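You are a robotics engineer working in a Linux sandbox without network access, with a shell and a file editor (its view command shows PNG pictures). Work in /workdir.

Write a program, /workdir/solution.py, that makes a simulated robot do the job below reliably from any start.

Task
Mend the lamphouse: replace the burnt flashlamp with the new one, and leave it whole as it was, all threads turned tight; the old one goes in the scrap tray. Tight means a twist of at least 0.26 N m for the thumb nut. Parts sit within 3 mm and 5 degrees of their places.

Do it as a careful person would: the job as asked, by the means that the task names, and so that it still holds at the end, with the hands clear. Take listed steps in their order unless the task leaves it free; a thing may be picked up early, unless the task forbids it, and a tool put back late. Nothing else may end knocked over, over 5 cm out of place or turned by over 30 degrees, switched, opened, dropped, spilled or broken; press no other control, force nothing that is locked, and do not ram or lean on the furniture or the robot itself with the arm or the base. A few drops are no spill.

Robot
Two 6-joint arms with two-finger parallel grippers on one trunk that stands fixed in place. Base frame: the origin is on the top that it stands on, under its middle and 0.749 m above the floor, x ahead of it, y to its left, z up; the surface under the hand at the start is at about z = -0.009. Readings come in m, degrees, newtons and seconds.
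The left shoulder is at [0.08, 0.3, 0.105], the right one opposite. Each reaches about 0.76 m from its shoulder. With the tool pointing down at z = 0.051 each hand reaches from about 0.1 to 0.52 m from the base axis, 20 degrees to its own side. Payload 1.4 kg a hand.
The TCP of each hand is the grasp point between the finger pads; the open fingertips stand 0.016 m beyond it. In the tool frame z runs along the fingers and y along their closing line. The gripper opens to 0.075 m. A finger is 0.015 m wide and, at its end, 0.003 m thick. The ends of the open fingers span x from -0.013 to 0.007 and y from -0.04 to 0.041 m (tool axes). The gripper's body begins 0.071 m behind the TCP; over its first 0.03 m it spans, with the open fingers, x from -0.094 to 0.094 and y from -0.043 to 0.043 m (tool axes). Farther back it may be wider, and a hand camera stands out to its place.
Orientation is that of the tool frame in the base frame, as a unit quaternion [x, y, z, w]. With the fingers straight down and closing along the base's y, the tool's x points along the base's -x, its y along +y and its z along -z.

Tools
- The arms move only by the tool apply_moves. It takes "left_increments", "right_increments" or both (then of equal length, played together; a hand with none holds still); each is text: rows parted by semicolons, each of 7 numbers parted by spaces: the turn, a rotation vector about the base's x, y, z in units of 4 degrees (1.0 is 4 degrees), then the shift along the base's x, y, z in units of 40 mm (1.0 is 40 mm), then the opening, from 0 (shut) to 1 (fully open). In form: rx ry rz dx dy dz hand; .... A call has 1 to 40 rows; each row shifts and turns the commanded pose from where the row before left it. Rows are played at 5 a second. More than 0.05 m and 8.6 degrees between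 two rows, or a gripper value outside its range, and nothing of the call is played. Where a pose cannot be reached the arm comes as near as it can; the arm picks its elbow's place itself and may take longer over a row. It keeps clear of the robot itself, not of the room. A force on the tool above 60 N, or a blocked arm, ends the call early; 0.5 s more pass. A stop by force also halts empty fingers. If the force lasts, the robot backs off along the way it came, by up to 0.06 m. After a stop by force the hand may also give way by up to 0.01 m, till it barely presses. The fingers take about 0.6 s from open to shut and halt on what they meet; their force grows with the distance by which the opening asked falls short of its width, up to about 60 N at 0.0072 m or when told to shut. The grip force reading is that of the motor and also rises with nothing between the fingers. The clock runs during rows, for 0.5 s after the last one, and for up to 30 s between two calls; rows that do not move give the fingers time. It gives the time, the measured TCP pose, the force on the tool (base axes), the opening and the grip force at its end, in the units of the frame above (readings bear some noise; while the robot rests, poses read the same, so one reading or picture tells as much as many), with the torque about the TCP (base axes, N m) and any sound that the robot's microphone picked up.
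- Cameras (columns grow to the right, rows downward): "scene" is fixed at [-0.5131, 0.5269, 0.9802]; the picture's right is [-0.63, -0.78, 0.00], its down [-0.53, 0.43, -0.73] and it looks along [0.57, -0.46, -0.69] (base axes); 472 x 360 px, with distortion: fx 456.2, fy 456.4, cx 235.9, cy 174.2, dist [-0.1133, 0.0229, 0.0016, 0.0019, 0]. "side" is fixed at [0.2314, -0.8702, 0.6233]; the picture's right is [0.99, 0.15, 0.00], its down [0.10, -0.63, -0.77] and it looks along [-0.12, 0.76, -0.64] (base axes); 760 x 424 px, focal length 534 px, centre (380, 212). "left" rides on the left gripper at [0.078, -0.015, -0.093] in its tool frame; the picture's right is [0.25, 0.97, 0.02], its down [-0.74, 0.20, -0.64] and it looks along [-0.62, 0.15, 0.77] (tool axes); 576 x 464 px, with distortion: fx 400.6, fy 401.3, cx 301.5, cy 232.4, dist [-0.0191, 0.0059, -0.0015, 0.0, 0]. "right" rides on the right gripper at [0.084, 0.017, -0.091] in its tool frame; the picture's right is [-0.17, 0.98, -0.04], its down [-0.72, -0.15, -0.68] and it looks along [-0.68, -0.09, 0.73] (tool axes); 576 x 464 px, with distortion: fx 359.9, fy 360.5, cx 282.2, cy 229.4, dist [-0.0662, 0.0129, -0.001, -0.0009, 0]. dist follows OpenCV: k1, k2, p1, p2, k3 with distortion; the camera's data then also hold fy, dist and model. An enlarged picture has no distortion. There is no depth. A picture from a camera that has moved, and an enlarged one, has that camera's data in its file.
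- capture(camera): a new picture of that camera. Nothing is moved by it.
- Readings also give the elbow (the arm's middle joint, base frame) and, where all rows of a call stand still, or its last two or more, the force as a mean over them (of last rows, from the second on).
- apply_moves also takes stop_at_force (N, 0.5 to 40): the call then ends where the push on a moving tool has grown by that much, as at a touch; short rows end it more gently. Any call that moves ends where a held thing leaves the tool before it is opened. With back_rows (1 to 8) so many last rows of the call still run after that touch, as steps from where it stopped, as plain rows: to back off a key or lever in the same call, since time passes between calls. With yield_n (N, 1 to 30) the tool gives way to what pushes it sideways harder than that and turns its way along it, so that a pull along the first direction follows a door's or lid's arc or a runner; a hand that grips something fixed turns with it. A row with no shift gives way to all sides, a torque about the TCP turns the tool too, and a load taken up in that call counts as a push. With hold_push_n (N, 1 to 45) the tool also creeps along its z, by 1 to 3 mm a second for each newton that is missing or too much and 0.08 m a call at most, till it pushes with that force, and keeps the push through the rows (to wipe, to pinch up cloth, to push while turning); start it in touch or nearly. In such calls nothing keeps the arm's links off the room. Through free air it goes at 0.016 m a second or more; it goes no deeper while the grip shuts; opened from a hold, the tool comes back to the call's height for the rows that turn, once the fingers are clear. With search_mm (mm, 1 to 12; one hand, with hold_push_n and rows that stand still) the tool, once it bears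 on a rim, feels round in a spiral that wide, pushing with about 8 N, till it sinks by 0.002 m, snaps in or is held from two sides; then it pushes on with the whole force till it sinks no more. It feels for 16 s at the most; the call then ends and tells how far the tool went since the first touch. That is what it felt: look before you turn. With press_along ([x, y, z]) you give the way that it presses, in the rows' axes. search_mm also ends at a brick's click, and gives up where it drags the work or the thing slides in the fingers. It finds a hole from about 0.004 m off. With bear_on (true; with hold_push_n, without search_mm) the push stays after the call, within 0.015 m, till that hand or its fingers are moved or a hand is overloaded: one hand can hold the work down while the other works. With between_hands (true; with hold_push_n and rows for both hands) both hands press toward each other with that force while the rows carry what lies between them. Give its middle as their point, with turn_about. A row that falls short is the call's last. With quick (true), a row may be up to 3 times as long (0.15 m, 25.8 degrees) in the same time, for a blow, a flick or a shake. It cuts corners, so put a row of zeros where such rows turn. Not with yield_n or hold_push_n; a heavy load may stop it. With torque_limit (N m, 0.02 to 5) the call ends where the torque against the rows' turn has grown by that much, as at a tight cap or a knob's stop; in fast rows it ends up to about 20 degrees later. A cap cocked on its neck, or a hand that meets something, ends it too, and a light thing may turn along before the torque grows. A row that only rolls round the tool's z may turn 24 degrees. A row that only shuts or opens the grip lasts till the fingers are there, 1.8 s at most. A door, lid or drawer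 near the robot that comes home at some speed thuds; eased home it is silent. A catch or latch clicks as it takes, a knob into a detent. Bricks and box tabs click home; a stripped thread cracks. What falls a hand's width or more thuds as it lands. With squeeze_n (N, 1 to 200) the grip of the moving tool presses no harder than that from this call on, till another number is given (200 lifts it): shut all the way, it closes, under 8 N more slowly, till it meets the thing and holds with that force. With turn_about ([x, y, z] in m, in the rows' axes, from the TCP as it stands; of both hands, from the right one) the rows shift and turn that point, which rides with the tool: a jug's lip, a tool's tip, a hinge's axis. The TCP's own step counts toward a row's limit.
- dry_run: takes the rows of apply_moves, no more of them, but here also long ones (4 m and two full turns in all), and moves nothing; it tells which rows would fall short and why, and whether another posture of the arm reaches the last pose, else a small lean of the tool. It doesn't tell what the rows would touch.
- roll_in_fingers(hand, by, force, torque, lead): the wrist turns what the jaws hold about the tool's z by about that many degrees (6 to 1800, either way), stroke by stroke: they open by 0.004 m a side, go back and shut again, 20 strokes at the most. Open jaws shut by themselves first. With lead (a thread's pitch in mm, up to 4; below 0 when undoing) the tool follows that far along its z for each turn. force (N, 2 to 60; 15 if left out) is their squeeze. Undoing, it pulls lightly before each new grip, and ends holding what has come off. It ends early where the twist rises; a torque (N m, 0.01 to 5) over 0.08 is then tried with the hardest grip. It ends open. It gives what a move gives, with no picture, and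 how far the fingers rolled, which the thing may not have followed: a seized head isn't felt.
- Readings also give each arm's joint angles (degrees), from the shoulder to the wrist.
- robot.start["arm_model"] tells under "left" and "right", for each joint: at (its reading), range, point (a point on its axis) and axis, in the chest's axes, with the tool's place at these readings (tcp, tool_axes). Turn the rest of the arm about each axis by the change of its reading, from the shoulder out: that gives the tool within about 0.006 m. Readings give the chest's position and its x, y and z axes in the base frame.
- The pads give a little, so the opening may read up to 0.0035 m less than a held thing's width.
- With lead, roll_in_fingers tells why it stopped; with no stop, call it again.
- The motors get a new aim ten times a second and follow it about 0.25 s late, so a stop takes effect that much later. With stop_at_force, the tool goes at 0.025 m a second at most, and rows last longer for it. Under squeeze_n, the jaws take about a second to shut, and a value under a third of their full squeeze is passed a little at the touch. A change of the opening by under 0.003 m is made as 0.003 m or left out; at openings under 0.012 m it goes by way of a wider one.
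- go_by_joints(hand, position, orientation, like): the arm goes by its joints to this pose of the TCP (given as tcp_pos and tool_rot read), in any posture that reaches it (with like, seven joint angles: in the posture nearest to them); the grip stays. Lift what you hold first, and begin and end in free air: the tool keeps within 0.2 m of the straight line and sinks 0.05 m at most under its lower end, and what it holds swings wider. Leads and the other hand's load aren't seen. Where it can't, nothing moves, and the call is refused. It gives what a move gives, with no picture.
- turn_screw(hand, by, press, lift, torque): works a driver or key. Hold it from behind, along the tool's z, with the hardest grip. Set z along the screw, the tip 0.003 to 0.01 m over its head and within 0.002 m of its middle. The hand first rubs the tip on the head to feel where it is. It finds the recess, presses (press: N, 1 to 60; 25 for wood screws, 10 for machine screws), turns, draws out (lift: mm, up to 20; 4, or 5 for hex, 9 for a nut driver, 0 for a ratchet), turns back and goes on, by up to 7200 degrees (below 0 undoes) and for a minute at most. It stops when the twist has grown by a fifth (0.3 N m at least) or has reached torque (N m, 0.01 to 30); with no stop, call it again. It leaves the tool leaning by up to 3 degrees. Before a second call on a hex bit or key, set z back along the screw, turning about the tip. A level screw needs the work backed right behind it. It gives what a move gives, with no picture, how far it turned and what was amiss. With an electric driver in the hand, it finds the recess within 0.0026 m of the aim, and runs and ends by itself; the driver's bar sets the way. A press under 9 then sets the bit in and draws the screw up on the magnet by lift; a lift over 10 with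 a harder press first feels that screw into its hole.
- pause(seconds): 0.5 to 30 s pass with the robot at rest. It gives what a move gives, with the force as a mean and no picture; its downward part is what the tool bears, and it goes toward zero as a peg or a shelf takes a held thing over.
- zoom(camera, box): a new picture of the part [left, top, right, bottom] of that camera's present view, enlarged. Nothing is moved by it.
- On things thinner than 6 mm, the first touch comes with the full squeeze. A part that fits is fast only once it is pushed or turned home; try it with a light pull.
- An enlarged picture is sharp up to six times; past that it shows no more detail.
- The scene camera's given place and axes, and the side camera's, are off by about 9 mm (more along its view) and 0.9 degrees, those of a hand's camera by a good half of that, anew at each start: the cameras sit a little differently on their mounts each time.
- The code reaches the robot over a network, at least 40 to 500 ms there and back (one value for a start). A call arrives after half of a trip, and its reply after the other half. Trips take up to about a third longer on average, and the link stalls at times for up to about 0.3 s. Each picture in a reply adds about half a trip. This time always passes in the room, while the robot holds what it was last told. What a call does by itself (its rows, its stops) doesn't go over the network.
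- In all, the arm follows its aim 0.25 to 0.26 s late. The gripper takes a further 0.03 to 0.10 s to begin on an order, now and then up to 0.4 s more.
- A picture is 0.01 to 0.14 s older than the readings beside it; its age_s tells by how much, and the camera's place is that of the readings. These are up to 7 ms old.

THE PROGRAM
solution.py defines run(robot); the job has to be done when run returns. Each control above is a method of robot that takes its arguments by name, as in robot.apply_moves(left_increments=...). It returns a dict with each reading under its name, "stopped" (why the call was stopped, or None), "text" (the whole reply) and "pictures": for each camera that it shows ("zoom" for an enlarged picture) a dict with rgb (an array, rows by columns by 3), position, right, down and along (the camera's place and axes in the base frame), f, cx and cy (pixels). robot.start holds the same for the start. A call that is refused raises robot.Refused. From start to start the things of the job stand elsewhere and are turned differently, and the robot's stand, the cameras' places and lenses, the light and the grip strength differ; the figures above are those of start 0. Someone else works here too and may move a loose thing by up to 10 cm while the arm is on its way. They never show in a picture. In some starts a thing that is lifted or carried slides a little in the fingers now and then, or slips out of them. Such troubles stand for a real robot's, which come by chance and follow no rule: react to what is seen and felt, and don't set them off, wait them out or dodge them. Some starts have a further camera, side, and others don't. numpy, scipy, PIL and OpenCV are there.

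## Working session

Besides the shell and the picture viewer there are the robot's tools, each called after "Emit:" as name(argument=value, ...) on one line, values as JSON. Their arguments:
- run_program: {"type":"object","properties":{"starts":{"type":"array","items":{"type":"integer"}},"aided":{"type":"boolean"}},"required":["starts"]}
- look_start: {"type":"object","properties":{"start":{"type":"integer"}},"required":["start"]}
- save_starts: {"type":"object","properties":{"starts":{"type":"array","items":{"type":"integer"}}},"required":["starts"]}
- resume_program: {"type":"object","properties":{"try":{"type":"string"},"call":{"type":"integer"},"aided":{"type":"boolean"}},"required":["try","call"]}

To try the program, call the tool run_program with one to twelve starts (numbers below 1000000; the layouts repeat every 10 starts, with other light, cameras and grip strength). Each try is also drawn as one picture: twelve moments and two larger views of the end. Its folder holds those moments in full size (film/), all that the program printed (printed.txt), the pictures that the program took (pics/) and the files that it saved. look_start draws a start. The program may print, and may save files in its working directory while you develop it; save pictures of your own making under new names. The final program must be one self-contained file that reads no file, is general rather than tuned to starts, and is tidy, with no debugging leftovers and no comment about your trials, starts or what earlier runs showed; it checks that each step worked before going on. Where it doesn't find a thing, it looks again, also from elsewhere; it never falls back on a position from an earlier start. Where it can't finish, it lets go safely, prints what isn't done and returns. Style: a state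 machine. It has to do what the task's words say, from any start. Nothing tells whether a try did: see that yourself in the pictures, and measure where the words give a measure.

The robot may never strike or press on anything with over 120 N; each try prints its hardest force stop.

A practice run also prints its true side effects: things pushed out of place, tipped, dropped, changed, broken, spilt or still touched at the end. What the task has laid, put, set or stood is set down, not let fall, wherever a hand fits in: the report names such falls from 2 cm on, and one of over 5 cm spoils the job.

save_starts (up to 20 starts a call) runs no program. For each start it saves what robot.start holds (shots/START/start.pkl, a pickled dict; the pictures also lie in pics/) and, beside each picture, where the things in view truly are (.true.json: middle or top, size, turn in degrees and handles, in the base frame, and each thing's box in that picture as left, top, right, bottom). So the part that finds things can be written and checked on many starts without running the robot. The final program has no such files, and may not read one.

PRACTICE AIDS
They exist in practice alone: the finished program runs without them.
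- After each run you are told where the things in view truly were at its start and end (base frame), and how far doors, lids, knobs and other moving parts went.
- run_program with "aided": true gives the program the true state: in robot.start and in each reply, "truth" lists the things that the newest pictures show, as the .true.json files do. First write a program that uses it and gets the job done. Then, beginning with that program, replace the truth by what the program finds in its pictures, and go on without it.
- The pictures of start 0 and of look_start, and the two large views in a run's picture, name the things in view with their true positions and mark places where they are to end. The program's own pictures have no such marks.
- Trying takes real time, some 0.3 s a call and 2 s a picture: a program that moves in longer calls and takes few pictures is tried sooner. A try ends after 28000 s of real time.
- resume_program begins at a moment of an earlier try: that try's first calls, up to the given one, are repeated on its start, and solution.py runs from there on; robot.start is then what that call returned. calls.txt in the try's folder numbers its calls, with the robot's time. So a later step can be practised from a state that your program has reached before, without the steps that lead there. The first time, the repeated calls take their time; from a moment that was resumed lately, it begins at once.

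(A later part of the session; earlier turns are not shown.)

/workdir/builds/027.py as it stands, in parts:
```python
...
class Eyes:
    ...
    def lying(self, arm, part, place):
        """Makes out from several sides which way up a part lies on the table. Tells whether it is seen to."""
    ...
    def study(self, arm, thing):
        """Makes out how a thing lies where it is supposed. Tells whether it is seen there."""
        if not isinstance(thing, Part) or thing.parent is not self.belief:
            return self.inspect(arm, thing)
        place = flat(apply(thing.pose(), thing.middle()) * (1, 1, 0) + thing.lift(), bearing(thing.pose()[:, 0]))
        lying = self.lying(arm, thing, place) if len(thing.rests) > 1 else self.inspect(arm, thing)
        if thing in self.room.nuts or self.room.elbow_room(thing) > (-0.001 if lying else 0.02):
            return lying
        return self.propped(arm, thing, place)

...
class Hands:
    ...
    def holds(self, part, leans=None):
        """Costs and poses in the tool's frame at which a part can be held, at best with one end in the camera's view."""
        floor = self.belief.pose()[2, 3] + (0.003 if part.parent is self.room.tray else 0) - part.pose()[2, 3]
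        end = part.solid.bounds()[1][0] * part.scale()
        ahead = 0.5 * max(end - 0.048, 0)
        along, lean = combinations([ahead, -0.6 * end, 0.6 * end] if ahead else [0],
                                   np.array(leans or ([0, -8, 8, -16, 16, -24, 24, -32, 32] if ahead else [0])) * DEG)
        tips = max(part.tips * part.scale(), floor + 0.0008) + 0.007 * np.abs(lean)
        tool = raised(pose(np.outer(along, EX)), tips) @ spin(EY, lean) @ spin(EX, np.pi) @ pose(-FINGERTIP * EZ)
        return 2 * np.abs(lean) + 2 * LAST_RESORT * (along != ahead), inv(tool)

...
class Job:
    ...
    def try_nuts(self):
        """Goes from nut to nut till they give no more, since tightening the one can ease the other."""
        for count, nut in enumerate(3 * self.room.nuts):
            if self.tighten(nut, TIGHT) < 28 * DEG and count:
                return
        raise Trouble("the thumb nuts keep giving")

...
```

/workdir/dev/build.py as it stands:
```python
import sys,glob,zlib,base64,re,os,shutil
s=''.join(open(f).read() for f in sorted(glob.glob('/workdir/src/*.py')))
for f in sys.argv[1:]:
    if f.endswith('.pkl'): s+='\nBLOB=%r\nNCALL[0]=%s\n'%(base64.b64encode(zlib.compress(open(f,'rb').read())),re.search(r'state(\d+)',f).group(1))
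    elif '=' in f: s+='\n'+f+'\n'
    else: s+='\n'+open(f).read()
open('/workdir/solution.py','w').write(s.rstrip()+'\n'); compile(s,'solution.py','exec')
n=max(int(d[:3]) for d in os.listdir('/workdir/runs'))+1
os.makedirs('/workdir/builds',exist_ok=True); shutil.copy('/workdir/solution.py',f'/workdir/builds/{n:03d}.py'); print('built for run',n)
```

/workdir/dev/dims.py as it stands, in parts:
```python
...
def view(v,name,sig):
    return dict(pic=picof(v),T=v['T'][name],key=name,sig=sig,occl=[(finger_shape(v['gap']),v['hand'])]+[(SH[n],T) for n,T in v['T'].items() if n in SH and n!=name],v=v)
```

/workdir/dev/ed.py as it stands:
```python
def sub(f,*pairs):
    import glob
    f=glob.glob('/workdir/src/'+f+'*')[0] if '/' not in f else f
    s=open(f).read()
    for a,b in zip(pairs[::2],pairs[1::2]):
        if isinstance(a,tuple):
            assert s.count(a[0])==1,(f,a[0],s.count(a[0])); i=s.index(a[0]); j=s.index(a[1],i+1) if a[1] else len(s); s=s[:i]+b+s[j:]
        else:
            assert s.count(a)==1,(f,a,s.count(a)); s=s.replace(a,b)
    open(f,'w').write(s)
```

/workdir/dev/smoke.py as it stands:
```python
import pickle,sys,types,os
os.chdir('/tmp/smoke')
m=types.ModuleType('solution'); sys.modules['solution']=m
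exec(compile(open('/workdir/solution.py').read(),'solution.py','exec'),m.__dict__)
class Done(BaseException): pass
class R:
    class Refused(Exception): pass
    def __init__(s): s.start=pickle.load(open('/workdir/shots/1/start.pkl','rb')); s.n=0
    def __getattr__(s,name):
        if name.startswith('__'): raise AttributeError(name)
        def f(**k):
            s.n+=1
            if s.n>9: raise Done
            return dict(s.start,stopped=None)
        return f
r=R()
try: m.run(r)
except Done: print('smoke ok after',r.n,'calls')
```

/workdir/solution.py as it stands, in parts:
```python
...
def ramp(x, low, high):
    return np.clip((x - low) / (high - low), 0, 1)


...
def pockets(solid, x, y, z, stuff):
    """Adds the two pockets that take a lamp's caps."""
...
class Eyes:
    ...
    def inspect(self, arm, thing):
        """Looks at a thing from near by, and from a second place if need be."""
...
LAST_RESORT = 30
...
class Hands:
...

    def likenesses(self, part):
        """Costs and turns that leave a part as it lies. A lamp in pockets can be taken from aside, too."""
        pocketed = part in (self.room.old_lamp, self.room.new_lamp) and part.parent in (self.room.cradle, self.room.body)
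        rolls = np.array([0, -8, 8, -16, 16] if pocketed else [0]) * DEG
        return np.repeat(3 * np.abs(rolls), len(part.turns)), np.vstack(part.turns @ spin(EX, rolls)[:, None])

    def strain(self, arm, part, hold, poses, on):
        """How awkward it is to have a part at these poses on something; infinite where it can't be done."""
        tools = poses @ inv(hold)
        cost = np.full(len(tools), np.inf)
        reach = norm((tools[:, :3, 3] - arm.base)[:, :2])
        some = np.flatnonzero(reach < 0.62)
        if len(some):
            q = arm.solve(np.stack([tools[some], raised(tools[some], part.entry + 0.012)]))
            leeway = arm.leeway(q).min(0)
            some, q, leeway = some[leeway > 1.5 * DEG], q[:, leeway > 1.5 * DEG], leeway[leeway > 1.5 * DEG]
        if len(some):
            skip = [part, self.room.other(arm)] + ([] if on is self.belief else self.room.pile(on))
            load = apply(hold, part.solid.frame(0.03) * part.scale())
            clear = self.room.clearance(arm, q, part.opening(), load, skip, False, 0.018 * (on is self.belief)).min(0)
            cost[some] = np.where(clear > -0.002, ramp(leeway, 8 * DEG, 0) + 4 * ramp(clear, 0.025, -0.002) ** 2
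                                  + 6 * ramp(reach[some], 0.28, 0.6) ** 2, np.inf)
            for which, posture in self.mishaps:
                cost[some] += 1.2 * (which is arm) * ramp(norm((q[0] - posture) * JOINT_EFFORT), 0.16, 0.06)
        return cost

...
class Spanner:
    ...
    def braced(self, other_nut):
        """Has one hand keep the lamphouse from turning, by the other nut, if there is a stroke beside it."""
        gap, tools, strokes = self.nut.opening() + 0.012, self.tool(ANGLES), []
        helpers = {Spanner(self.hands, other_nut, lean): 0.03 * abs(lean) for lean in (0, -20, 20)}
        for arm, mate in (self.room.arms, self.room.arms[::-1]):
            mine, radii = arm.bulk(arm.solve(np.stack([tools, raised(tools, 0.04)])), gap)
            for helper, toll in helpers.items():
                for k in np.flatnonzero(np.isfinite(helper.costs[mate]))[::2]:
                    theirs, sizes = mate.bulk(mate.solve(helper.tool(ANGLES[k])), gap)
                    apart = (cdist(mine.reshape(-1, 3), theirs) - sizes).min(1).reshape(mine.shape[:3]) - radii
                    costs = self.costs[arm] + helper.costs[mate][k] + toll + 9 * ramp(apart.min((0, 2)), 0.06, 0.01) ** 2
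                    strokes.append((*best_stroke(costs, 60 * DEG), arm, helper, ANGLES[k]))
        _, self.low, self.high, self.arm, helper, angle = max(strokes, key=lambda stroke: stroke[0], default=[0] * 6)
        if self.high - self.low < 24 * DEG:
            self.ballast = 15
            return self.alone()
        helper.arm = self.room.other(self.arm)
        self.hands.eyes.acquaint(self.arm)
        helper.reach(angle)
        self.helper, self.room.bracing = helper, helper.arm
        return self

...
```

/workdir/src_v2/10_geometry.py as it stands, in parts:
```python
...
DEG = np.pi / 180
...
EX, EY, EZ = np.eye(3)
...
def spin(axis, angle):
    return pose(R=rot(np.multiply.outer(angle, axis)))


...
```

```bash
cd /workdir && python3 - <<'E'
exec(open('/workdir/dev/ed.py').read())
sub('80',('    def likenesses(self, part):','    def strain(self, arm, part'),'''    def likenesses(self, part):
        """Costs and turns that leave a part as it lies. A lamp can be taken from aside too, best out of pockets."""
        rolls = np.array([0, -8, 8, -16, 16] if part in (self.room.old_lamp, self.room.new_lamp) else [0]) * DEG
        toll = 3 if part.parent in (self.room.cradle, self.room.body) else LAST_RESORT
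        return np.repeat(toll * np.abs(rolls), len(part.turns)), np.vstack(part.turns @ spin(EX, rolls)[:, None])

''')
sub('70','lying = self.lying(arm, thing, place) if len(thing.rests) > 1 else self.inspect(arm, thing)','lying = self.lying(arm, thing, place)')
E
python3 dev/build.py && python3 dev/smoke.py | tail -2; awk 'length>120{print FILENAME": "FNR": "length}' src/*; python3 -m pyflakes solution.py 2>&1 | head; cat src/10_geometry.py | head -30; wc solution.py
```

```text
built for run 28
smoke ok after 10 calls
src/80_hands.py: 23: 121
src/85_spanner.py: 50: 121
python3.13: No module named pyflakes
import cv2
import numpy as np
from scipy import ndimage
from scipy.sparse.csgraph import dijkstra
from scipy.spatial import ConvexHull
from scipy.spatial.distance import cdist
from scipy.spatial.transform import Rotation

MM = 0.001
DEG = np.pi / 180
TURN = 2 * np.pi
EX, EY, EZ = np.eye(3)


class Trouble(Exception):
    """A step did not work out."""


# ----------------------------------------------------------------------------- rigid motions
# Poses are 4 x 4 matrices. These functions also take stacks of their arguments.

def rot(v):
    v = np.asarray(v, float)
    return Rotation.from_rotvec(v.reshape(-1, 3)).as_matrix().reshape(v.shape + (3,))


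def rotvec(R):
    w = np.stack([R[..., 2, 1] - R[..., 1, 2], R[..., 0, 2] - R[..., 2, 0], R[..., 1, 0] - R[..., 0, 1]], -1)
    return unit(w) * np.arctan2(norm(w), R[..., 0, 0] + R[..., 1, 1] + R[..., 2, 2] - 1)[..., None]

  2356  13598 115332 solution.py
```

```bash
cd /workdir && python3 - <<'E'
exec(open('/workdir/dev/ed.py').read())
sub('80','''can be held, at best with one end in the camera's view."""''','''can be held, best with one end in the camera's view."""''')
sub('85','''                    costs = self.costs[arm] + helper.costs[mate][k] + toll + 9 * ramp(apart.min((0, 2)), 0.06, 0.01) ** 2
''','''                    crowding = 9 * ramp(apart.min((0, 2)), 0.06, 0.01) ** 2
                    costs = self.costs[arm] + helper.costs[mate][k] + toll + crowding
''')
E
ls src; head -5 builds/final_v1.py; head -5 solution.py
```

```text
10_geometry.py
20_solids.py
25_shapes.py
30_vision.py
40_belief.py
50_arm.py
55_view.py
60_room.py
70_eyes.py
80_hands.py
85_spanner.py
90_job.py
import cv2
import numpy as np
from scipy import ndimage
from scipy.sparse.csgraph import dijkstra
from scipy.spatial import ConvexHull
import cv2
import numpy as np
from scipy import ndimage
from scipy.sparse.csgraph import dijkstra
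from scipy.spatial import ConvexHull
```

```bash
cd /workdir && python3 - <<'E'
f='/workdir/src/10_geometry.py'; s=open(f).read()
open(f,'w').write('''"""Replaces the burnt flashlamp in the lamphouse.

Job, at the end of this file, is the state machine. Its steps use Eyes, which fit models of the things to the
pictures, Hands and Spanner, which carry parts and turn nuts, and Room, which finds free ways for the arms.
"""

'''+s)
E
python3 dev/build.py && python3 dev/smoke.py | tail -2; cp solution.py builds/final_v3.py; rm -rf src_v3; cp -r src src_v3; du -sh runs; df -h /workdir | tail -1
```

```text
built for run 28
smoke ok after 10 calls
14G	runs
/dev/vda        252G   16G   66G  20% /
```

Emit:
run_program(starts=[83,84,85,86,87,88,89,90,91,92,93,94])

```text
start 83: the program ran to its end; ended at 1463 s after 910 calls; force stops 0; side effects: none; picture: runs/028_start83/film.png
truly, at the start (base frame, m): lamphouse body middle [0.16, 0.123, 0.04], turned -100.0 degrees; new flashlamp middle [0.212, 0.374, 0.018], turned 72.0 degrees; reflector hood middle [0.16, 0.123, 0.048], turned -100.0 degrees; clamp plate middle [0.16, 0.123, 0.073], turned -100.0 degrees; thumb nut middle [0.175, 0.213, 0.082], turned 171.0 degrees; thumb nut middle [0.145, 0.033, 0.08], turned -100.0 degrees; scrap top [0.18, -0.135, 0.0], turned -96.0 degrees; lamp cradle middle [0.213, 0.374, 0.007], turned -108.0 degrees; leaflet middle [0.389, 0.102, 0.129], turned -101.0 degrees; scrap tray middle [0.18, -0.135, 0.01], turned -96.0 degrees; leaflet middle [0.595, 0.117, 0.129], turned 79.0 degrees; white flat box left front ear middle [0.703, -0.098, -0.002], turned to -0.0 degrees (shut 90.0, open 0.0); white tray middle [0.67, -0.544, 0.011], turned 52.0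 degrees; grating case middle [0.774, -0.256, 0.011], turned -160.0 degrees; yellow coax plug middle [0.057, -0.498, 0.003], turned -101.0 degrees; white flat box inner wall middle [0.792, -0.174, -0.002], turned to 0.0 degrees (shut 90.0, open 0.0)
truly, at the end (base frame, m): lamphouse body middle [0.159, 0.124, 0.04], turned -100.0 degrees; new flashlamp middle [0.159, 0.123, 0.048], turned -100.0 degrees; reflector hood middle [0.159, 0.124, 0.048], turned -99.0 degrees; clamp plate middle [0.16, 0.123, 0.073], turned -100.0 degrees; thumb nut middle [0.174, 0.214, 0.08], turned 67.0 degrees; thumb nut middle [0.144, 0.033, 0.08], turned 74.0 degrees; burnt flashlamp middle [0.18, -0.135, 0.007], turned -97.0 degrees; scrap top [0.18, -0.135, 0.0], turned -96.0 degrees; yellow coax plug middle [0.057, -0.498, 0.003], turned -101.0 degrees; lamp cradle middle [0.212, 0.374, 0.007], turned -108.0 degrees; yellow coax plug middle [0.047, -0.549, 0.003], turned -101.0 degrees; yellow coax lead middle [-0.05, -0.503, -0.001]; scrap tray middle [0.18, -0.135, 0.01], turned -96.0 degrees; leaflet middle [0.389, 0.102, 0.129], turned -101.0 degrees
truly, parts that move: white flat box left front ear turns from 90 (shut) to 0 (open) degrees: -0 at the start, -0 to -0 on the way, -0 at the end; white flat box inner wall turns from 90 (shut) to 0 (open) degrees: 0 at the start, 0 to 0 on the way, 0 at the end
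The lamphouse is mended. The thumb nuts took 0.57 and 0.49 N m.

start 84: the program ran to its end; ended at 1325 s after 1033 calls; force stops 0; side effects: none; picture: runs/028_start84/film.png
truly, at the start (base frame, m): 
truly, at the end (base frame, m): lamphouse body middle [0.213, 0.214, 0.037], turned -111.0 degrees; new flashlamp middle [0.213, 0.214, 0.044], turned 69.0 degrees; reflector hood middle [0.214, 0.213, 0.044], turned -111.0 degrees; clamp plate middle [0.213, 0.213, 0.067], turned -111.0 degrees; thumb nut middle [0.243, 0.293, 0.074], turned 103.0 degrees; thumb nut middle [0.183, 0.134, 0.074], turned 23.0 degrees; burnt flashlamp middle [0.207, -0.106, 0.006], turned 86.0 degrees; scrap top [0.205, -0.107, 0.0], turned -94.0 degrees; yellow coax plug middle [0.093, -0.476, 0.003], turned -100.0 degrees; yellow coax plug middle [0.084, -0.527, 0.003], turned -100.0 degrees; lamp cradle middle [0.294, 0.448, 0.006], turned -98.0 degrees; yellow coax lead middle [-0.014, -0.485, -0.001]; scrap tray middle [0.205, -0.107, 0.01], turned -94.0 degrees; leaflet middle [0.406, 0.134, 0.129], turned -100.0 degrees
While trying to screw on the second thumb nut: the aim has moved.
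While trying to tighten the first thumb nut: the lamphouse turns along with the first thumb nut.
The lamphouse is mended. The thumb nuts took 0.40 and 0.59 N m.

start 85: the program ran to its end; ended at 1336 s after 1048 calls; force stops 0; side effects: none; picture: runs/028_start85/film.png
truly, at the start (base frame, m): lamphouse body middle [0.186, 0.088, 0.034], turned -91.0 degrees; new flashlamp middle [0.187, 0.361, 0.015], turned 99.0 degrees; reflector hood middle [0.186, 0.088, 0.041], turned -91.0 degrees; clamp plate middle [0.186, 0.089, 0.063], turned -91.0 degrees; thumb nut middle [0.188, 0.169, 0.069], turned -91.0 degrees; thumb nut middle [0.185, 0.008, 0.07], turned 151.0 degrees; scrap top [0.206, -0.189, 0.0], turned -92.0 degrees; lamp cradle middle [0.187, 0.361, 0.005], turned -81.0 degrees; scrap tray middle [0.206, -0.189, 0.01], turned -92.0 degrees; leaflet middle [0.378, 0.084, 0.128], turned -92.0 degrees; leaflet middle [0.579, 0.13, 0.128], turned 88.0 degrees; yellow coax plug middle [0.144, -0.561, 0.003], turned -92.0 degrees; white tray middle [0.765, -0.458, 0.011], turned 88.0 degrees; yellow coax plug middle [0.142, -0.613, 0.003], turned -92.0 degrees
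truly, at the end (base frame, m): lamphouse body middle [0.17, 0.093, 0.034], turned -105.0 degrees; new flashlamp middle [0.17, 0.092, 0.041], turned -105.0 degrees; reflector hood middle [0.17, 0.093, 0.041], turned -105.0 degrees; clamp plate middle [0.17, 0.093, 0.063], turned -105.0 degrees; thumb nut middle [0.191, 0.17, 0.069], turned 98.0 degrees; thumb nut middle [0.149, 0.015, 0.069], turned 160.0 degrees; burnt flashlamp middle [0.204, -0.192, 0.006], turned -92.0 degrees; scrap top [0.206, -0.189, 0.0], turned -92.0 degrees; yellow coax plug middle [0.144, -0.561, 0.003], turned -92.0 degrees; lamp cradle middle [0.184, 0.36, 0.005], turned -81.0 degrees; yellow coax plug middle [0.142, -0.613, 0.003], turned -92.0 degrees; yellow coax lead middle [0.04, -0.583, -0.002]; scrap tray middle [0.206, -0.189, 0.01], turned -92.0 degrees; leaflet middle [0.378, 0.084, 0.128], turned -92.0 degrees
truly, parts that move: white flat box left front ear turns from 90 (shut) to 0 (open) degrees: -0 at the start, -0 to -0 on the way, -0 at the end
While trying to tighten the first thumb nut: the lamphouse turns along with the first thumb nut.
The lamphouse is mended. The thumb nuts took 0.52 and 0.51 N m.

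start 86: the program ran to its end; ended at 1421 s after 1126 calls; force stops 0; side effects: none; picture: runs/028_start86/film.png
truly, at the start (base frame, m): lamphouse body middle [0.231, 0.127, 0.038], turned -105.0 degrees; new flashlamp middle [0.25, 0.413, 0.016], turned 79.0 degrees; reflector hood middle [0.231, 0.127, 0.046], turned -105.0 degrees; clamp plate middle [0.231, 0.127, 0.071], turned -105.0 degrees; thumb nut middle [0.254, 0.215, 0.078], turned -105.0 degrees; thumb nut middle [0.208, 0.039, 0.079], turned -126.0 degrees; scrap top [0.189, -0.157, -0.001], turned -94.0 degrees; lamp cradle middle [0.251, 0.412, 0.006], turned -101.0 degrees; leaflet middle [0.395, 0.089, 0.127], turned -101.0 degrees; scrap tray middle [0.189, -0.157, 0.009], turned -94.0 degrees; leaflet middle [0.6, 0.105, 0.127], turned 79.0 degrees; white flat box left front ear middle [0.71, -0.109, -0.004], turned to -0.0 degrees (shut 90.0, open 0.0); grating case middle [0.783, -0.252, 0.008], turned 172.0 degrees; yellow coax plug middle [0.067, -0.513, 0.002], turned -101.0 degrees; white tray middle [0.742, -0.517, 0.011], turned 112.0 degrees; white flat box inner wall middle [0.799, -0.185, -0.004], turned to 0.0 degrees (shut 90.0, open 0.0)
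truly, at the end (base frame, m): lamphouse body middle [0.218, 0.127, 0.038], turned -115.0 degrees; new flashlamp middle [0.219, 0.127, 0.046], turned -115.0 degrees; reflector hood middle [0.22, 0.128, 0.046], turned -115.0 degrees; clamp plate middle [0.219, 0.127, 0.071], turned -115.0 degrees; thumb nut middle [0.257, 0.21, 0.078], turned -2.0 degrees; thumb nut middle [0.179, 0.045, 0.078], turned -34.0 degrees; burnt flashlamp middle [0.188, -0.158, 0.005], turned -94.0 degrees; scrap top [0.188, -0.157, -0.001], turned -94.0 degrees; yellow coax plug middle [0.067, -0.513, 0.002], turned -101.0 degrees; lamp cradle middle [0.248, 0.413, 0.006], turned -102.0 degrees; yellow coax plug middle [0.057, -0.564, 0.002], turned -101.0 degrees; yellow coax lead middle [-0.04, -0.519, -0.003]; scrap tray middle [0.188, -0.157, 0.009], turned -94.0 degrees
truly, parts that move: white flat box left front ear turns from 90 (shut) to 0 (open) degrees: -0 at the start, -0 to -0 on the way, -0 at the end; white flat box inner wall turns from 90 (shut) to 0 (open) degrees: 0 at the start, 0 to 0 on the way, 0 at the end
While trying to fit the reflector hood: the aim has moved.
While trying to draw the second thumb nut snug: the lamphouse turns along with the second thumb nut.
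The lamphouse is mended. The thumb nuts took 0.46 and 0.92 N m.

start 87: the program ran to its end; ended at 1257 s after 991 calls; force stops 0; side effects: none; picture: runs/028_start87/film.png
truly, at the start (base frame, m): lamphouse body middle [0.135, 0.062, 0.032], turned -102.0 degrees; new flashlamp middle [0.196, 0.397, 0.011], turned 110.0 degrees; reflector hood middle [0.135, 0.062, 0.04], turned -102.0 degrees; clamp plate middle [0.135, 0.062, 0.064], turned -102.0 degrees; thumb nut middle [0.154, 0.147, 0.071], turned -102.0 degrees; thumb nut middle [0.116, -0.024, 0.072], turned 102.0 degrees; scrap top [0.207, -0.234, -0.005], turned -93.0 degrees; lamp cradle middle [0.196, 0.396, 0.001], turned -70.0 degrees; scrap tray middle [0.207, -0.234, 0.005], turned -93.0 degrees; leaflet middle [0.373, 0.061, 0.123], turned -91.0 degrees; leaflet middle [0.573, 0.112, 0.123], turned 89.0 degrees; yellow coax plug middle [0.155, -0.59, -0.002], turned -91.0 degrees; white flat box left front ear middle [0.718, -0.079, -0.008], turned to -0.0 degrees (shut 90.0, open 0.0); white tray middle [0.773, -0.471, 0.007], turned 89.0 degrees; grating case middle [0.814, -0.25, 0.005], turned 125.0 degrees; yellow coax plug middle [0.154, -0.642, -0.002], turned -91.0 degrees
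truly, at the end (base frame, m): lamphouse body middle [0.135, 0.062, 0.032], turned -102.0 degrees; new flashlamp middle [0.135, 0.061, 0.04], turned -102.0 degrees; reflector hood middle [0.135, 0.063, 0.04], turned -103.0 degrees; clamp plate middle [0.135, 0.063, 0.063], turned -103.0 degrees; thumb nut middle [0.154, 0.147, 0.071], turned 126.0 degrees; thumb nut middle [0.116, -0.023, 0.071], turned -135.0 degrees; burnt flashlamp middle [0.206, -0.235, 0.001], turned -92.0 degrees; scrap top [0.207, -0.234, -0.005], turned -93.0 degrees; lamp cradle middle [0.196, 0.397, 0.001], turned -70.0 degrees; yellow coax plug middle [0.155, -0.59, -0.002], turned -91.0 degrees; yellow coax plug middle [0.154, -0.642, -0.002], turned -91.0 degrees; yellow coax lead middle [0.051, -0.614, -0.007]; scrap tray middle [0.207, -0.234, 0.005], turned -93.0 degrees
truly, parts that move: white flat box left front ear turns from 90 (shut) to 0 (open) degrees: -0 at the start, -0 to -0 on the way, -0 at the end
The lamphouse is mended. The thumb nuts took 0.55 and 0.50 N m.

start 88: the program ran to its end; ended at 1446 s after 992 calls; force stops 0; side effects: none; picture: runs/028_start88/film.png
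truly, at the start (base frame, m): lamphouse body middle [0.207, 0.04, 0.037], turned -103.0 degrees; new flashlamp middle [0.285, 0.358, 0.017], turned 132.0 degrees; reflector hood middle [0.207, 0.04, 0.044], turned -103.0 degrees; clamp plate middle [0.207, 0.04, 0.067], turned -103.0 degrees; thumb nut middle [0.226, 0.122, 0.076], turned 125.0 degrees; thumb nut middle [0.187, -0.042, 0.075], turned 174.0 degrees; scrap top [0.198, -0.227, 0.001], turned -91.0 degrees; lamp cradle middle [0.285, 0.358, 0.007], turned -48.0 degrees; scrap tray middle [0.198, -0.227, 0.011], turned -91.0 degrees; leaflet middle [0.381, 0.045, 0.13], turned -96.0 degrees; leaflet middle [0.584, 0.08, 0.13], turned 84.0 degrees; white flat box left front ear middle [0.713, -0.124, -0.002], turned to -0.0 degrees (shut 90.0, open 0.0); grating case middle [0.807, -0.316, 0.01], turned 129.0 degrees; yellow coax plug middle [0.109, -0.585, 0.004], turned -96.0 degrees; white flat box inner wall middle [0.809, -0.191, -0.002], turned to 0.0 degrees (shut 90.0, open 0.0); white flat box left side middle [0.724, -0.017, -0.002], turned to -0.0 degrees (shut 90.0, open 0.0)
truly, at the end (base frame, m): lamphouse body middle [0.206, 0.04, 0.037], turned -104.0 degrees; new flashlamp middle [0.206, 0.041, 0.044], turned -104.0 degrees; reflector hood middle [0.206, 0.04, 0.044], turned -104.0 degrees; clamp plate middle [0.205, 0.041, 0.067], turned -104.0 degrees; thumb nut middle [0.226, 0.122, 0.074], turned 109.0 degrees; thumb nut middle [0.186, -0.041, 0.074], turned 48.0 degrees; burnt flashlamp middle [0.197, -0.228, 0.007], turned -91.0 degrees; scrap top [0.197, -0.227, 0.001], turned -91.0 degrees; yellow coax plug middle [0.109, -0.585, 0.004], turned -96.0 degrees; lamp cradle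 middle [0.284, 0.357, 0.007], turned -48.0 degrees; yellow coax plug middle [0.104, -0.636, 0.004], turned -96.0 degrees; yellow coax lead middle [0.003, -0.6, 0.0]; scrap tray middle [0.197, -0.227, 0.011], turned -91.0 degrees
truly, parts that move: white flat box left front ear turns from 90 (shut) to 0 (open) degrees: -0 at the start, -0 to -0 on the way, -0 at the end; white flat box inner wall turns from 90 (shut) to 0 (open) degrees: 0 at the start, 0 to 0 on the way, 0 at the end; white flat box left side turns from 90 (shut) to 0 (open) degrees: -0 at the start, -0 to -0 on the way, -0 at the end; white flat box left lid wing turns from 90 (shut) to 0 (open) degrees: 0 at the start, 0 to 0 on the way, 0 at the end
The lamphouse is mended. The thumb nuts took 0.45 and 0.55 N m.

start 89: the program ran to its end; ended at 1114 s after 932 calls; force stops 0; side effects: none; picture: runs/028_start89/film.png
truly, at the start (base frame, m): lamphouse body middle [0.236, 0.177, 0.037], turned -107.0 degrees; new flashlamp middle [0.23, 0.421, 0.015], turned 56.0 degrees; reflector hood middle [0.236, 0.177, 0.045], turned -107.0 degrees; clamp plate middle [0.236, 0.177, 0.07], turned -107.0 degrees; thumb nut middle [0.262, 0.264, 0.078], turned 35.0 degrees; thumb nut middle [0.209, 0.09, 0.078], turned 35.0 degrees; scrap top [0.168, -0.105, -0.002], turned -105.0 degrees; lamp cradle middle [0.23, 0.421, 0.005], turned -124.0 degrees; leaflet middle [0.395, 0.125, 0.127], turned -105.0 degrees; scrap tray middle [0.168, -0.105, 0.007], turned -105.0 degrees; white tray middle [0.627, -0.511, 0.008], turned 103.0 degrees; leaflet middle [0.601, 0.127, 0.127], turned 75.0 degrees; grating case middle [0.732, -0.283, 0.008], turned 138.0 degrees; white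 flat box left front ear middle [0.696, -0.094, -0.005], turned to -0.0 degrees (shut 90.0, open 0.0); white flat box inner wall middle [0.78, -0.175, -0.005], turned to 0.0 degrees (shut 90.0, open 0.0); white flat box wall top middle [0.787, -0.148, -0.005], turned to -0.0 degrees (shut 90.0, open 0.0)
truly, at the end (base frame, m): lamphouse body middle [0.235, 0.177, 0.037], turned -107.0 degrees; new flashlamp middle [0.235, 0.177, 0.045], turned 73.0 degrees; reflector hood middle [0.236, 0.176, 0.045], turned -107.0 degrees; clamp plate middle [0.235, 0.176, 0.07], turned -108.0 degrees; thumb nut middle [0.262, 0.264, 0.077], turned 39.0 degrees; thumb nut middle [0.208, 0.09, 0.077], turned -3.0 degrees; burnt flashlamp middle [0.168, -0.105, 0.004], turned 75.0 degrees; scrap top [0.168, -0.105, -0.002], turned -105.0 degrees; lamp cradle middle [0.229, 0.421, 0.005], turned -124.0 degrees; yellow coax plug middle [0.014, -0.505, 0.001], turned -105.0 degrees; yellow coax lead middle [-0.08, -0.453, -0.003]; scrap tray middle [0.168, -0.105, 0.007], turned -105.0 degrees; leaflet middle [0.395, 0.125, 0.127], turned -105.0 degrees
truly, parts that move: white flat box left front ear turns from 90 (shut) to 0 (open) degrees: -0 at the start, -0 to -0 on the way, -0 at the end; white flat box inner wall turns from 90 (shut) to 0 (open) degrees: 0 at the start, 0 to 0 on the way, 0 at the end; white flat box wall top turns from 90 (shut) to 0 (open) degrees: -0 at the start, -0 to -0 on the way, -0 at the end
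While trying to lift off the reflector hood: there is no free way for the right hand.
While trying to fit the reflector hood: the aim has moved.
The lamphouse is mended. The thumb nuts took 0.59 and 0.56 N m.

start 90: the program ran to its end; ended at 1240 s after 891 calls; force stops 0; side effects: none; picture: runs/028_start90/film.png
truly, at the start (base frame, m): lamphouse body middle [0.197, -0.145, 0.033], turned -71.0 degrees; new flashlamp middle [0.114, 0.125, 0.012], turned 58.0 degrees; reflector hood middle [0.197, -0.145, 0.04], turned -71.0 degrees; clamp plate middle [0.197, -0.145, 0.064], turned -71.0 degrees; thumb nut middle [0.169, -0.062, 0.073], turned 103.0 degrees; thumb nut middle [0.226, -0.227, 0.072], turned -31.0 degrees; scrap top [0.269, -0.371, -0.005], turned -78.0 degrees; scrap tray middle [0.269, -0.371, 0.005], turned -78.0 degrees; leaflet middle [0.379, -0.069, 0.124], turned -81.0 degrees; leaflet middle [0.567, 0.015, 0.124], turned 99.0 degrees; lamp cradle middle [0.114, 0.125, 0.001], turned -122.0 degrees; white flat box left lid wing middle [0.705, 0.168, -0.007], turned to 0.0 degrees (shut 90.0, open 0.0); cage parts tray middle [0.528, 0.611, 0.008], turned -81.0 degrees; white flat box lid flap middle [0.782, 0.275, -0.007], turned to 0.0 degrees (shut 90.0, open 0.0); white flat box lid middle [0.796, 0.179, -0.007], turned to 0.0 degrees (shut 90.0, open 0.0)
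truly, at the end (base frame, m): lamphouse body middle [0.197, -0.145, 0.033], turned -71.0 degrees; new flashlamp middle [0.197, -0.144, 0.04], turned 109.0 degrees; reflector hood middle [0.197, -0.145, 0.04], turned -71.0 degrees; clamp plate middle [0.198, -0.145, 0.064], turned -71.0 degrees; thumb nut middle [0.169, -0.062, 0.071], turned -124.0 degrees; thumb nut middle [0.226, -0.227, 0.071], turned 125.0 degrees; burnt flashlamp middle [0.262, -0.373, 0.001], turned 102.0 degrees; scrap top [0.262, -0.372, -0.005], turned -78.0 degrees; scrap tray middle [0.262, -0.372, 0.005], turned -78.0 degrees; yellow coax plug middle [0.273, -0.747, -0.002], turned -81.0 degrees; yellow coax lead middle [0.174, -0.788, -0.006]; lamp cradle middle [0.114, 0.125, 0.001], turned -122.0 degrees; yellow coax plug middle [0.281, -0.798, -0.002], turned -81.0 degrees; cage plate middle [0.216, 0.837, -0.003], turned -87.0 degrees; cage parts tray middle [0.528, 0.611, 0.008], turned -81.0 degrees; head plate middle [0.31, 0.851, 0.0], turned -78.0 degrees
truly, parts that move: white flat box left lid wing turns from 90 (shut) to 0 (open) degrees: 0 at the start, 0 to 0 on the way, 0 at the end; white flat box lid flap turns from 90 (shut) to 0 (open) degrees: 0 at the start, 0 to 0 on the way, 0 at the end; white flat box lid turns from 90 (shut) to 0 (open) degrees: 0 at the start, 0 to 0 on the way, 0 at the end
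The lamphouse is mended. The thumb nuts took 0.75 and 0.56 N m.

start 91: the program ran to its end; ended at 1753 s after 1050 calls; force stops 0; side effects: none; picture: runs/028_start91/film.png
truly, at the start (base frame, m): lamphouse body middle [0.182, 0.236, 0.028], turned -112.0 degrees; new flashlamp middle [0.244, 0.429, 0.009], turned 28.0 degrees; clamp plate middle [0.182, 0.236, 0.056], turned -112.0 degrees; thumb nut middle [0.211, 0.309, 0.063], turned -112.0 degrees; thumb nut middle [0.152, 0.163, 0.064], turned 12.0 degrees; scrap top [0.163, -0.085, -0.006], turned -101.0 degrees; leaflet middle [0.378, 0.164, 0.123], turned -102.0 degrees; lamp cradle middle [0.244, 0.428, 0.0], turned -152.0 degrees; leaflet middle [0.584, 0.177, 0.123], turned 78.0 degrees; white tray middle [0.669, -0.435, 0.004], turned 78.0 degrees; scrap tray middle [0.163, -0.085, 0.004], turned -101.0 degrees; grating case middle [0.742, -0.183, 0.004], turned 161.0 degrees; white flat box left front ear middle [0.69, -0.039, -0.008], turned to -0.0 degrees (shut 90.0, open 0.0); white flat box inner wall middle [0.778, -0.117, -0.008], turned to 0.0 degrees (shut 90.0, open 0.0)
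truly, at the end (base frame, m): lamphouse body middle [0.181, 0.237, 0.028], turned -113.0 degrees; new flashlamp middle [0.181, 0.237, 0.035], turned 67.0 degrees; clamp plate middle [0.181, 0.237, 0.056], turned -113.0 degrees; thumb nut middle [0.212, 0.309, 0.062], turned -103.0 degrees; thumb nut middle [0.149, 0.165, 0.063], turned 74.0 degrees; burnt flashlamp middle [0.163, -0.086, 0.0], turned 79.0 degrees; scrap top [0.163, -0.085, -0.006], turned -101.0 degrees; lamp cradle middle [0.21, 0.41, 0.0], turned -152.0 degrees; yellow coax plug middle [0.04, -0.433, -0.002], turned -102.0 degrees; yellow coax plug middle [0.029, -0.483, -0.002], turned -102.0 degrees; yellow coax lead middle [-0.067, -0.437, -0.007]; leaflet middle [0.378, 0.164, 0.123], turned -102.0 degrees; scrap tray middle [0.163, -0.085, 0.004], turned -101.0 degrees
truly, parts that move: white flat box left front ear turns from 90 (shut) to 0 (open) degrees: -0 at the start, -0 to -0 on the way, -0 at the end; white flat box inner wall turns from 90 (shut) to 0 (open) degrees: 0 at the start, 0 to 0 on the way, 0 at the end; white flat box left lid wing turns from 90 (shut) to 0 (open) degrees: 0 at the start, 0 to 0 on the way, 0 at the end
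While trying to fit the clamp plate: the left hand was stopped: stopped in row 5 (left hand): the held thing left the tool; the commanded pose is now the measured one.
While trying to tighten the second thumb nut: the lamphouse turns along with the second thumb nut.
While trying to try both thumb nuts again: the right hand was stopped: out of reach.
While trying to get ready again: the right hand was stopped: out of reach.
While trying to get ready again: the right hand was stopped: out of reach.
While trying to get ready again: the right hand was stopped: out of reach.
While trying to get ready again: the right hand was stopped: out of reach.
While trying to let go safely: the right hand was stopped: out of reach.
While trying to let go safely: the right hand was stopped: out of reach.
Not done: try both thumb nuts again; look the work over.

start 92: the program ran to its end; ended at 2014 s after 1340 calls; force stops 0; side effects: none; picture: runs/028_start92/film.png
truly, at the start (base frame, m): lamphouse body middle [0.153, 0.0, 0.036], turned -82.0 degrees; new flashlamp middle [0.186, 0.252, 0.015], turned 129.0 degrees; reflector hood middle [0.153, 0.0, 0.044], turned -82.0 degrees; clamp plate middle [0.153, 0.0, 0.068], turned -82.0 degrees; thumb nut middle [0.14, 0.089, 0.078], turned -164.0 degrees; thumb nut middle [0.166, -0.088, 0.077], turned 45.0 degrees; scrap top [0.239, -0.321, -0.002], turned -78.0 degrees; lamp cradle middle [0.187, 0.252, 0.004], turned -51.0 degrees; scrap tray middle [0.239, -0.321, 0.007], turned -78.0 degrees; leaflet middle [0.353, -0.034, 0.127], turned -81.0 degrees; leaflet middle [0.541, 0.052, 0.127], turned 99.0 degrees; cage parts tray middle [0.443, 0.607, 0.012], turned -112.0 degrees; white flat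 box left lid wing middle [0.677, 0.206, -0.005], turned to 0.0 degrees (shut 90.0, open 0.0); yellow coax lead middle [0.154, -0.754, -0.003]
truly, at the end (base frame, m): lamphouse body middle [0.131, -0.017, 0.036], turned -140.0 degrees; new flashlamp middle [0.13, -0.017, 0.044], turned 40.0 degrees; reflector hood middle [0.131, -0.017, 0.044], turned -140.0 degrees; clamp plate middle [0.131, -0.016, 0.068], turned -140.0 degrees; thumb nut middle [0.199, 0.041, 0.075], turned 17.0 degrees; thumb nut middle [0.062, -0.075, 0.076], turned 116.0 degrees; burnt flashlamp middle [0.24, -0.324, 0.004], turned -78.0 degrees; scrap top [0.241, -0.322, -0.002], turned -78.0 degrees; scrap tray middle [0.241, -0.322, 0.007], turned -78.0 degrees; lamp cradle middle [0.186, 0.252, 0.004], turned -51.0 degrees; yellow coax plug middle [0.252, -0.712, 0.001], turned -81.0 degrees; yellow coax lead middle [0.154, -0.754, -0.003]; yellow coax plug middle [0.26, -0.763, 0.001], turned -81.0 degrees; cage parts tray middle [0.443, 0.607, 0.012], turned -112.0 degrees; cage plate middle [0.089, 0.856, 0.0], turned -77.0 degrees; cage plate middle [0.183, 0.871, 0.0], turned -87.0 degrees
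truly, parts that move: white flat box left lid wing turns from 90 (shut) to 0 (open) degrees: 0 at the start, 0 to 0 on the way, 0 at the end; white flat box lid flap turns from 90 (shut) to 0 (open) degrees: 0 at the start, 0 to 0 on the way, 0 at the end; white flat box left front ear turns from 90 (shut) to 0 (open) degrees: -0 at the start, -0 to -0 on the way, -0 at the end
While trying to screw on the first thumb nut: the aim has moved.
While trying to tighten the first thumb nut: the first thumb nut isn't seen on its stud.
While trying to tighten the first thumb nut: the aim has moved.
While trying to tighten the first thumb nut: the lamphouse turns along with the first thumb nut.
While trying to try both thumb nuts again: the lamphouse turns along with the second thumb nut.
While trying to try both thumb nuts again: the lamphouse turns along with the second thumb nut.
While trying to try both thumb nuts again: the lamphouse turns along with the second thumb nut.
The lamphouse is mended. The thumb nuts took 0.45 and 0.66 N m.

start 93: the program ran to its end; ended at 1808 s after 1069 calls; force stops 0; side effects: none; picture: runs/028_start93/film.png
truly, at the start (base frame, m): lamphouse body middle [0.16, 0.123, 0.04], turned -100.0 degrees; new flashlamp middle [0.212, 0.374, 0.018], turned 72.0 degrees; reflector hood middle [0.16, 0.123, 0.048], turned -100.0 degrees; clamp plate middle [0.16, 0.123, 0.073], turned -100.0 degrees; thumb nut middle [0.175, 0.213, 0.082], turned 171.0 degrees; thumb nut middle [0.145, 0.033, 0.08], turned -100.0 degrees; scrap top [0.18, -0.135, 0.0], turned -96.0 degrees; lamp cradle middle [0.213, 0.374, 0.007], turned -108.0 degrees; leaflet middle [0.389, 0.102, 0.129], turned -101.0 degrees; scrap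 tray middle [0.18, -0.135, 0.01], turned -96.0 degrees; leaflet middle [0.595, 0.117, 0.129], turned 79.0 degrees; white flat box left front ear middle [0.703, -0.098, -0.002], turned to -0.0 degrees (shut 90.0, open 0.0); white tray middle [0.67, -0.544, 0.011], turned 52.0 degrees; grating case middle [0.774, -0.256, 0.011], turned -160.0 degrees; yellow coax plug middle [0.057, -0.498, 0.003], turned -101.0 degrees; white flat box inner wall middle [0.792, -0.174, -0.002], turned to 0.0 degrees (shut 90.0, open 0.0)
truly, at the end (base frame, m): lamphouse body middle [0.149, 0.129, 0.04], turned -111.0 degrees; new flashlamp middle [0.149, 0.128, 0.048], turned -111.0 degrees; reflector hood middle [0.15, 0.13, 0.048], turned -111.0 degrees; clamp plate middle [0.15, 0.129, 0.073], turned -111.0 degrees; thumb nut middle [0.182, 0.215, 0.08], turned -53.0 degrees; thumb nut middle [0.117, 0.044, 0.08], turned -75.0 degrees; burnt flashlamp middle [0.179, -0.137, 0.007], turned -96.0 degrees; scrap top [0.18, -0.135, 0.0], turned -96.0 degrees; yellow coax plug middle [0.057, -0.498, 0.003], turned -101.0 degrees; lamp cradle middle [0.211, 0.374, 0.007], turned -108.0 degrees; yellow coax plug middle [0.047, -0.549, 0.003], turned -101.0 degrees; yellow coax lead middle [-0.05, -0.503, -0.001]; scrap tray middle [0.18, -0.135, 0.01], turned -96.0 degrees; leaflet middle [0.389, 0.102, 0.129], turned -101.0 degrees
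truly, parts that move: white flat box left front ear turns from 90 (shut) to 0 (open) degrees: -0 at the start, -0 to -0 on the way, -0 at the end; white flat box inner wall turns from 90 (shut) to 0 (open) degrees: 0 at the start, 0 to 0 on the way, 0 at the end
While trying to screw on the first thumb nut: the aim has moved.
While trying to tighten the first thumb nut: the lamphouse turns along with the first thumb nut.
The lamphouse is mended. The thumb nuts took 0.71 and 0.97 N m.

start 94: the program ran to its end; ended at 1442 s after 938 calls; force stops 0; side effects: none; picture: runs/028_start94/film.png
truly, at the start (base frame, m): 
truly, at the end (base frame, m): lamphouse body middle [0.216, 0.116, 0.035], turned -106.0 degrees; new flashlamp middle [0.216, 0.115, 0.042], turned -106.0 degrees; reflector hood middle [0.217, 0.116, 0.042], turned -106.0 degrees; clamp plate middle [0.217, 0.116, 0.064], turned -106.0 degrees; thumb nut middle [0.238, 0.194, 0.07], turned 26.0 degrees; thumb nut middle [0.194, 0.038, 0.07], turned 19.0 degrees; burnt flashlamp middle [0.189, -0.206, 0.006], turned -95.0 degrees; scrap top [0.189, -0.206, 0.0], turned -94.0 degrees; yellow coax plug middle [0.076, -0.575, 0.003], turned -100.0 degrees; lamp cradle middle [0.275, 0.338, 0.006], turned -102.0 degrees; yellow coax plug middle [0.067, -0.626, 0.003], turned -100.0 degrees; yellow coax lead middle [-0.03, -0.583, -0.001]; scrap tray middle [0.189, -0.206, 0.009], turned -94.0 degrees
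While trying to tighten the second thumb nut: the lamphouse turns along with the second thumb nut.
The lamphouse is mended. The thumb nuts took 0.57 and 0.57 N m.
```

```bash
cd /workdir
head -5 runs/028_start92/calls.txt | cut -c1-300; ls runs/028_start92; ls runs/028_start92/pics | wc -l; ls runs/028_start92/pics | tail -4; cat runs/028_start92/pics/$(ls runs/028_start92/pics | grep json | tail -1)
```

```text
1 0.9 s go_by_joints
2 1.2 s capture
3 2.3 s go_by_joints
4 2.6 s capture
5 3.0 s capture
calls.txt
film
film.png
pics
printed.txt
solution.py
598
988_left.json
988_left.png
998_right.json
998_right.png
{"position": [0.0423, -0.0373, 0.2435], "right": [0.8313, 0.545, -0.1091], "down": [0.5411, -0.7486, 0.3831], "along": [0.1271, -0.3776, -0.9172], "f": 362.9, "cx": 297.8, "cy": 231.4, "fy": 363.7, "dist": [-0.0618, 0.0251, -0.0006, 0.0014, 0], "model": "radial", "age_s": 0.03}
```

View /workdir/runs/028_start92/film.png

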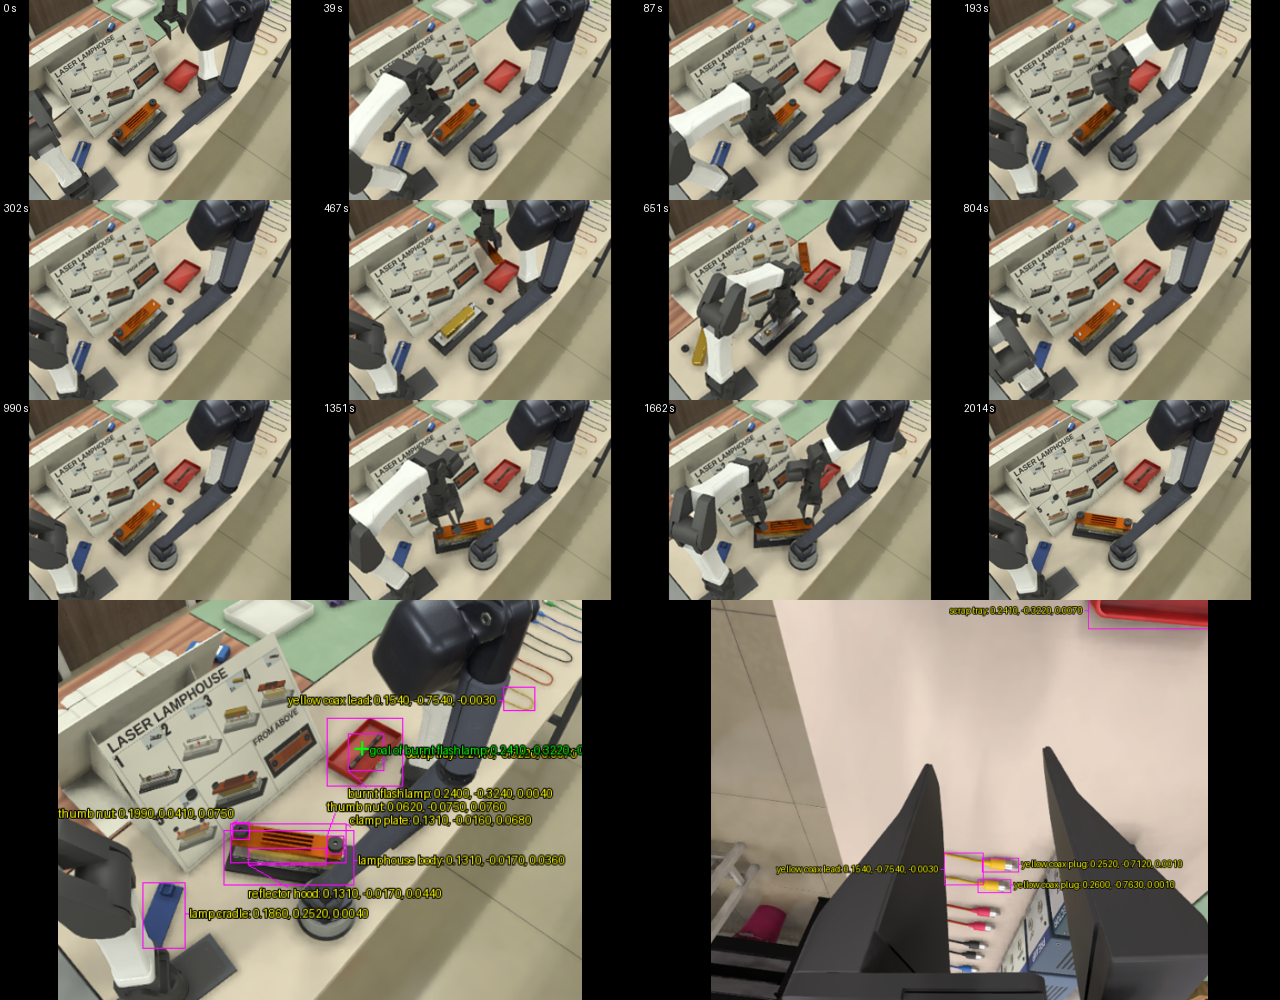

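```bash
cd /workdir && awk '$2>1150 && $2<1400 {printf "%s:%s%s ", $1, int($2), substr($4,1,1)}' runs/028_start92/calls.txt; echo; ls runs/028_start92/pics | grep png | awk -F_ '$1>850 && $1<1120' | sort -n | tr '\n' ' '
```

```text
747:1150c 748:1152a 749:1152c 750:1154a 751:1155a 752:1156a 753:1157a 754:1159a 755:1160a 756:1161a 757:1162a 758:1163a 759:1164a 760:1166a 761:1167a 762:1168a 763:1169a 764:1170a 765:1172a 766:1173a 767:1174a 768:1175a 769:1176a 770:1177a 771:1179a 772:1180a 773:1181a 774:1182a 775:1183a 776:1187a 777:1187c 778:1188a 779:1190a 780:1191a 781:1192a 782:1193a 783:1194a 784:1196a 785:1197a 786:1198a 787:1199a 788:1200a 789:1202a 790:1203a 791:1204a 792:1205a 793:1206a 794:1207a 795:1209a 796:1210a 797:1211a 798:1211c 799:1213a 800:1215a 801:1217a 802:1217c 803:1218d 804:1223a 805:1224g 806:1225d 807:1231a 808:1232g 809:1232c 810:1233a 811:1234c 812:1236a 813:1236c 814:1237a 815:1239a 816:1240a 817:1241a 818:1242a 819:1244a 820:1245a 821:1246a 822:1247a 823:1248a 824:1249a 825:1251a 826:1252a 827:1253a 828:1254a 829:1255a 830:1257a 831:1258a 832:1259a 833:1260a 834:1261a 835:1263a 836:1264a 837:1265a 838:1266a 839:1270a 840:1270c 841:1272a 842:1273a 843:1275a 844:1276a 845:1277a 846:1278a 847:1279a 848:1281a 849:1282a 850:1283a 851:1284a 852:1285c 853:1286a 854:1288a 855:1289a 856:1290a 857:1291a 858:1292a 859:1294a 860:1294c 861:1296a 862:1296c 863:1299a 864:1300a 865:1302a 866:1302c 867:1304d 868:1306a 869:1307g 870:1307c 871:1308d 872:1312a 873:1313g 874:1313c 875:1315a 876:1317a 877:1317d 878:1321a 879:1322g 880:1323c 881:1324z 882:1325d 883:1329a 884:1330g 885:1331c 886:1332d 887:1336a 888:1337g 889:1338c 890:1339d 891:1342a 892:1343g 893:1343c 894:1344d 895:1348a 896:1349g 897:1349c 898:1351d 899:1354a 900:1355g 901:1355c 902:1355z 903:1357d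 904:1361a 905:1362g 906:1362c 907:1363c 908:1364a 909:1366a 910:1366d 911:1373a 912:1374g 913:1375c 914:1376a 915:1377c 916:1379a 917:1379c 918:1380a 919:1381a 920:1383a 921:1384a 922:1384c 923:1386a 924:1387a 925:1388a 926:1388c 927:1390a 928:1392a 929:1393a 930:1394d 
857_right.png 861_right.png 869_left.png 871_left.png 873_left.png 900_left.png 913_left.png 921_left.png 923_left.png 927_left.png 931_left.png 935_left.png 941_left.png 942_zoom.png 946_left.png 950_left.png 954_left.png 958_left.png 963_left.png 964_zoom.png 968_left.png 969_left.png 975_left.png 977_left.png 979_left.png 984_left.png 988_left.png 998_right.png 1000_right.png 1002_right.png 1009_left.png 1011_left.png 1013_left.png 1020_left.png 1022_left.png 1024_left.png 1028_left.png 1035_right.png 1043_left.png 1045_left.png 1047_left.png 1053_left.png 1055_left.png 1057_left.png 1062_left.png 1070_right.png 1072_right.png 1074_right.png 1081_left.png 1083_left.png 1085_left.png 1093_left.png 1095_left.png 1097_left.png 1101_left.png 1108_right.png 1116_left.png 1118_left.png 
```

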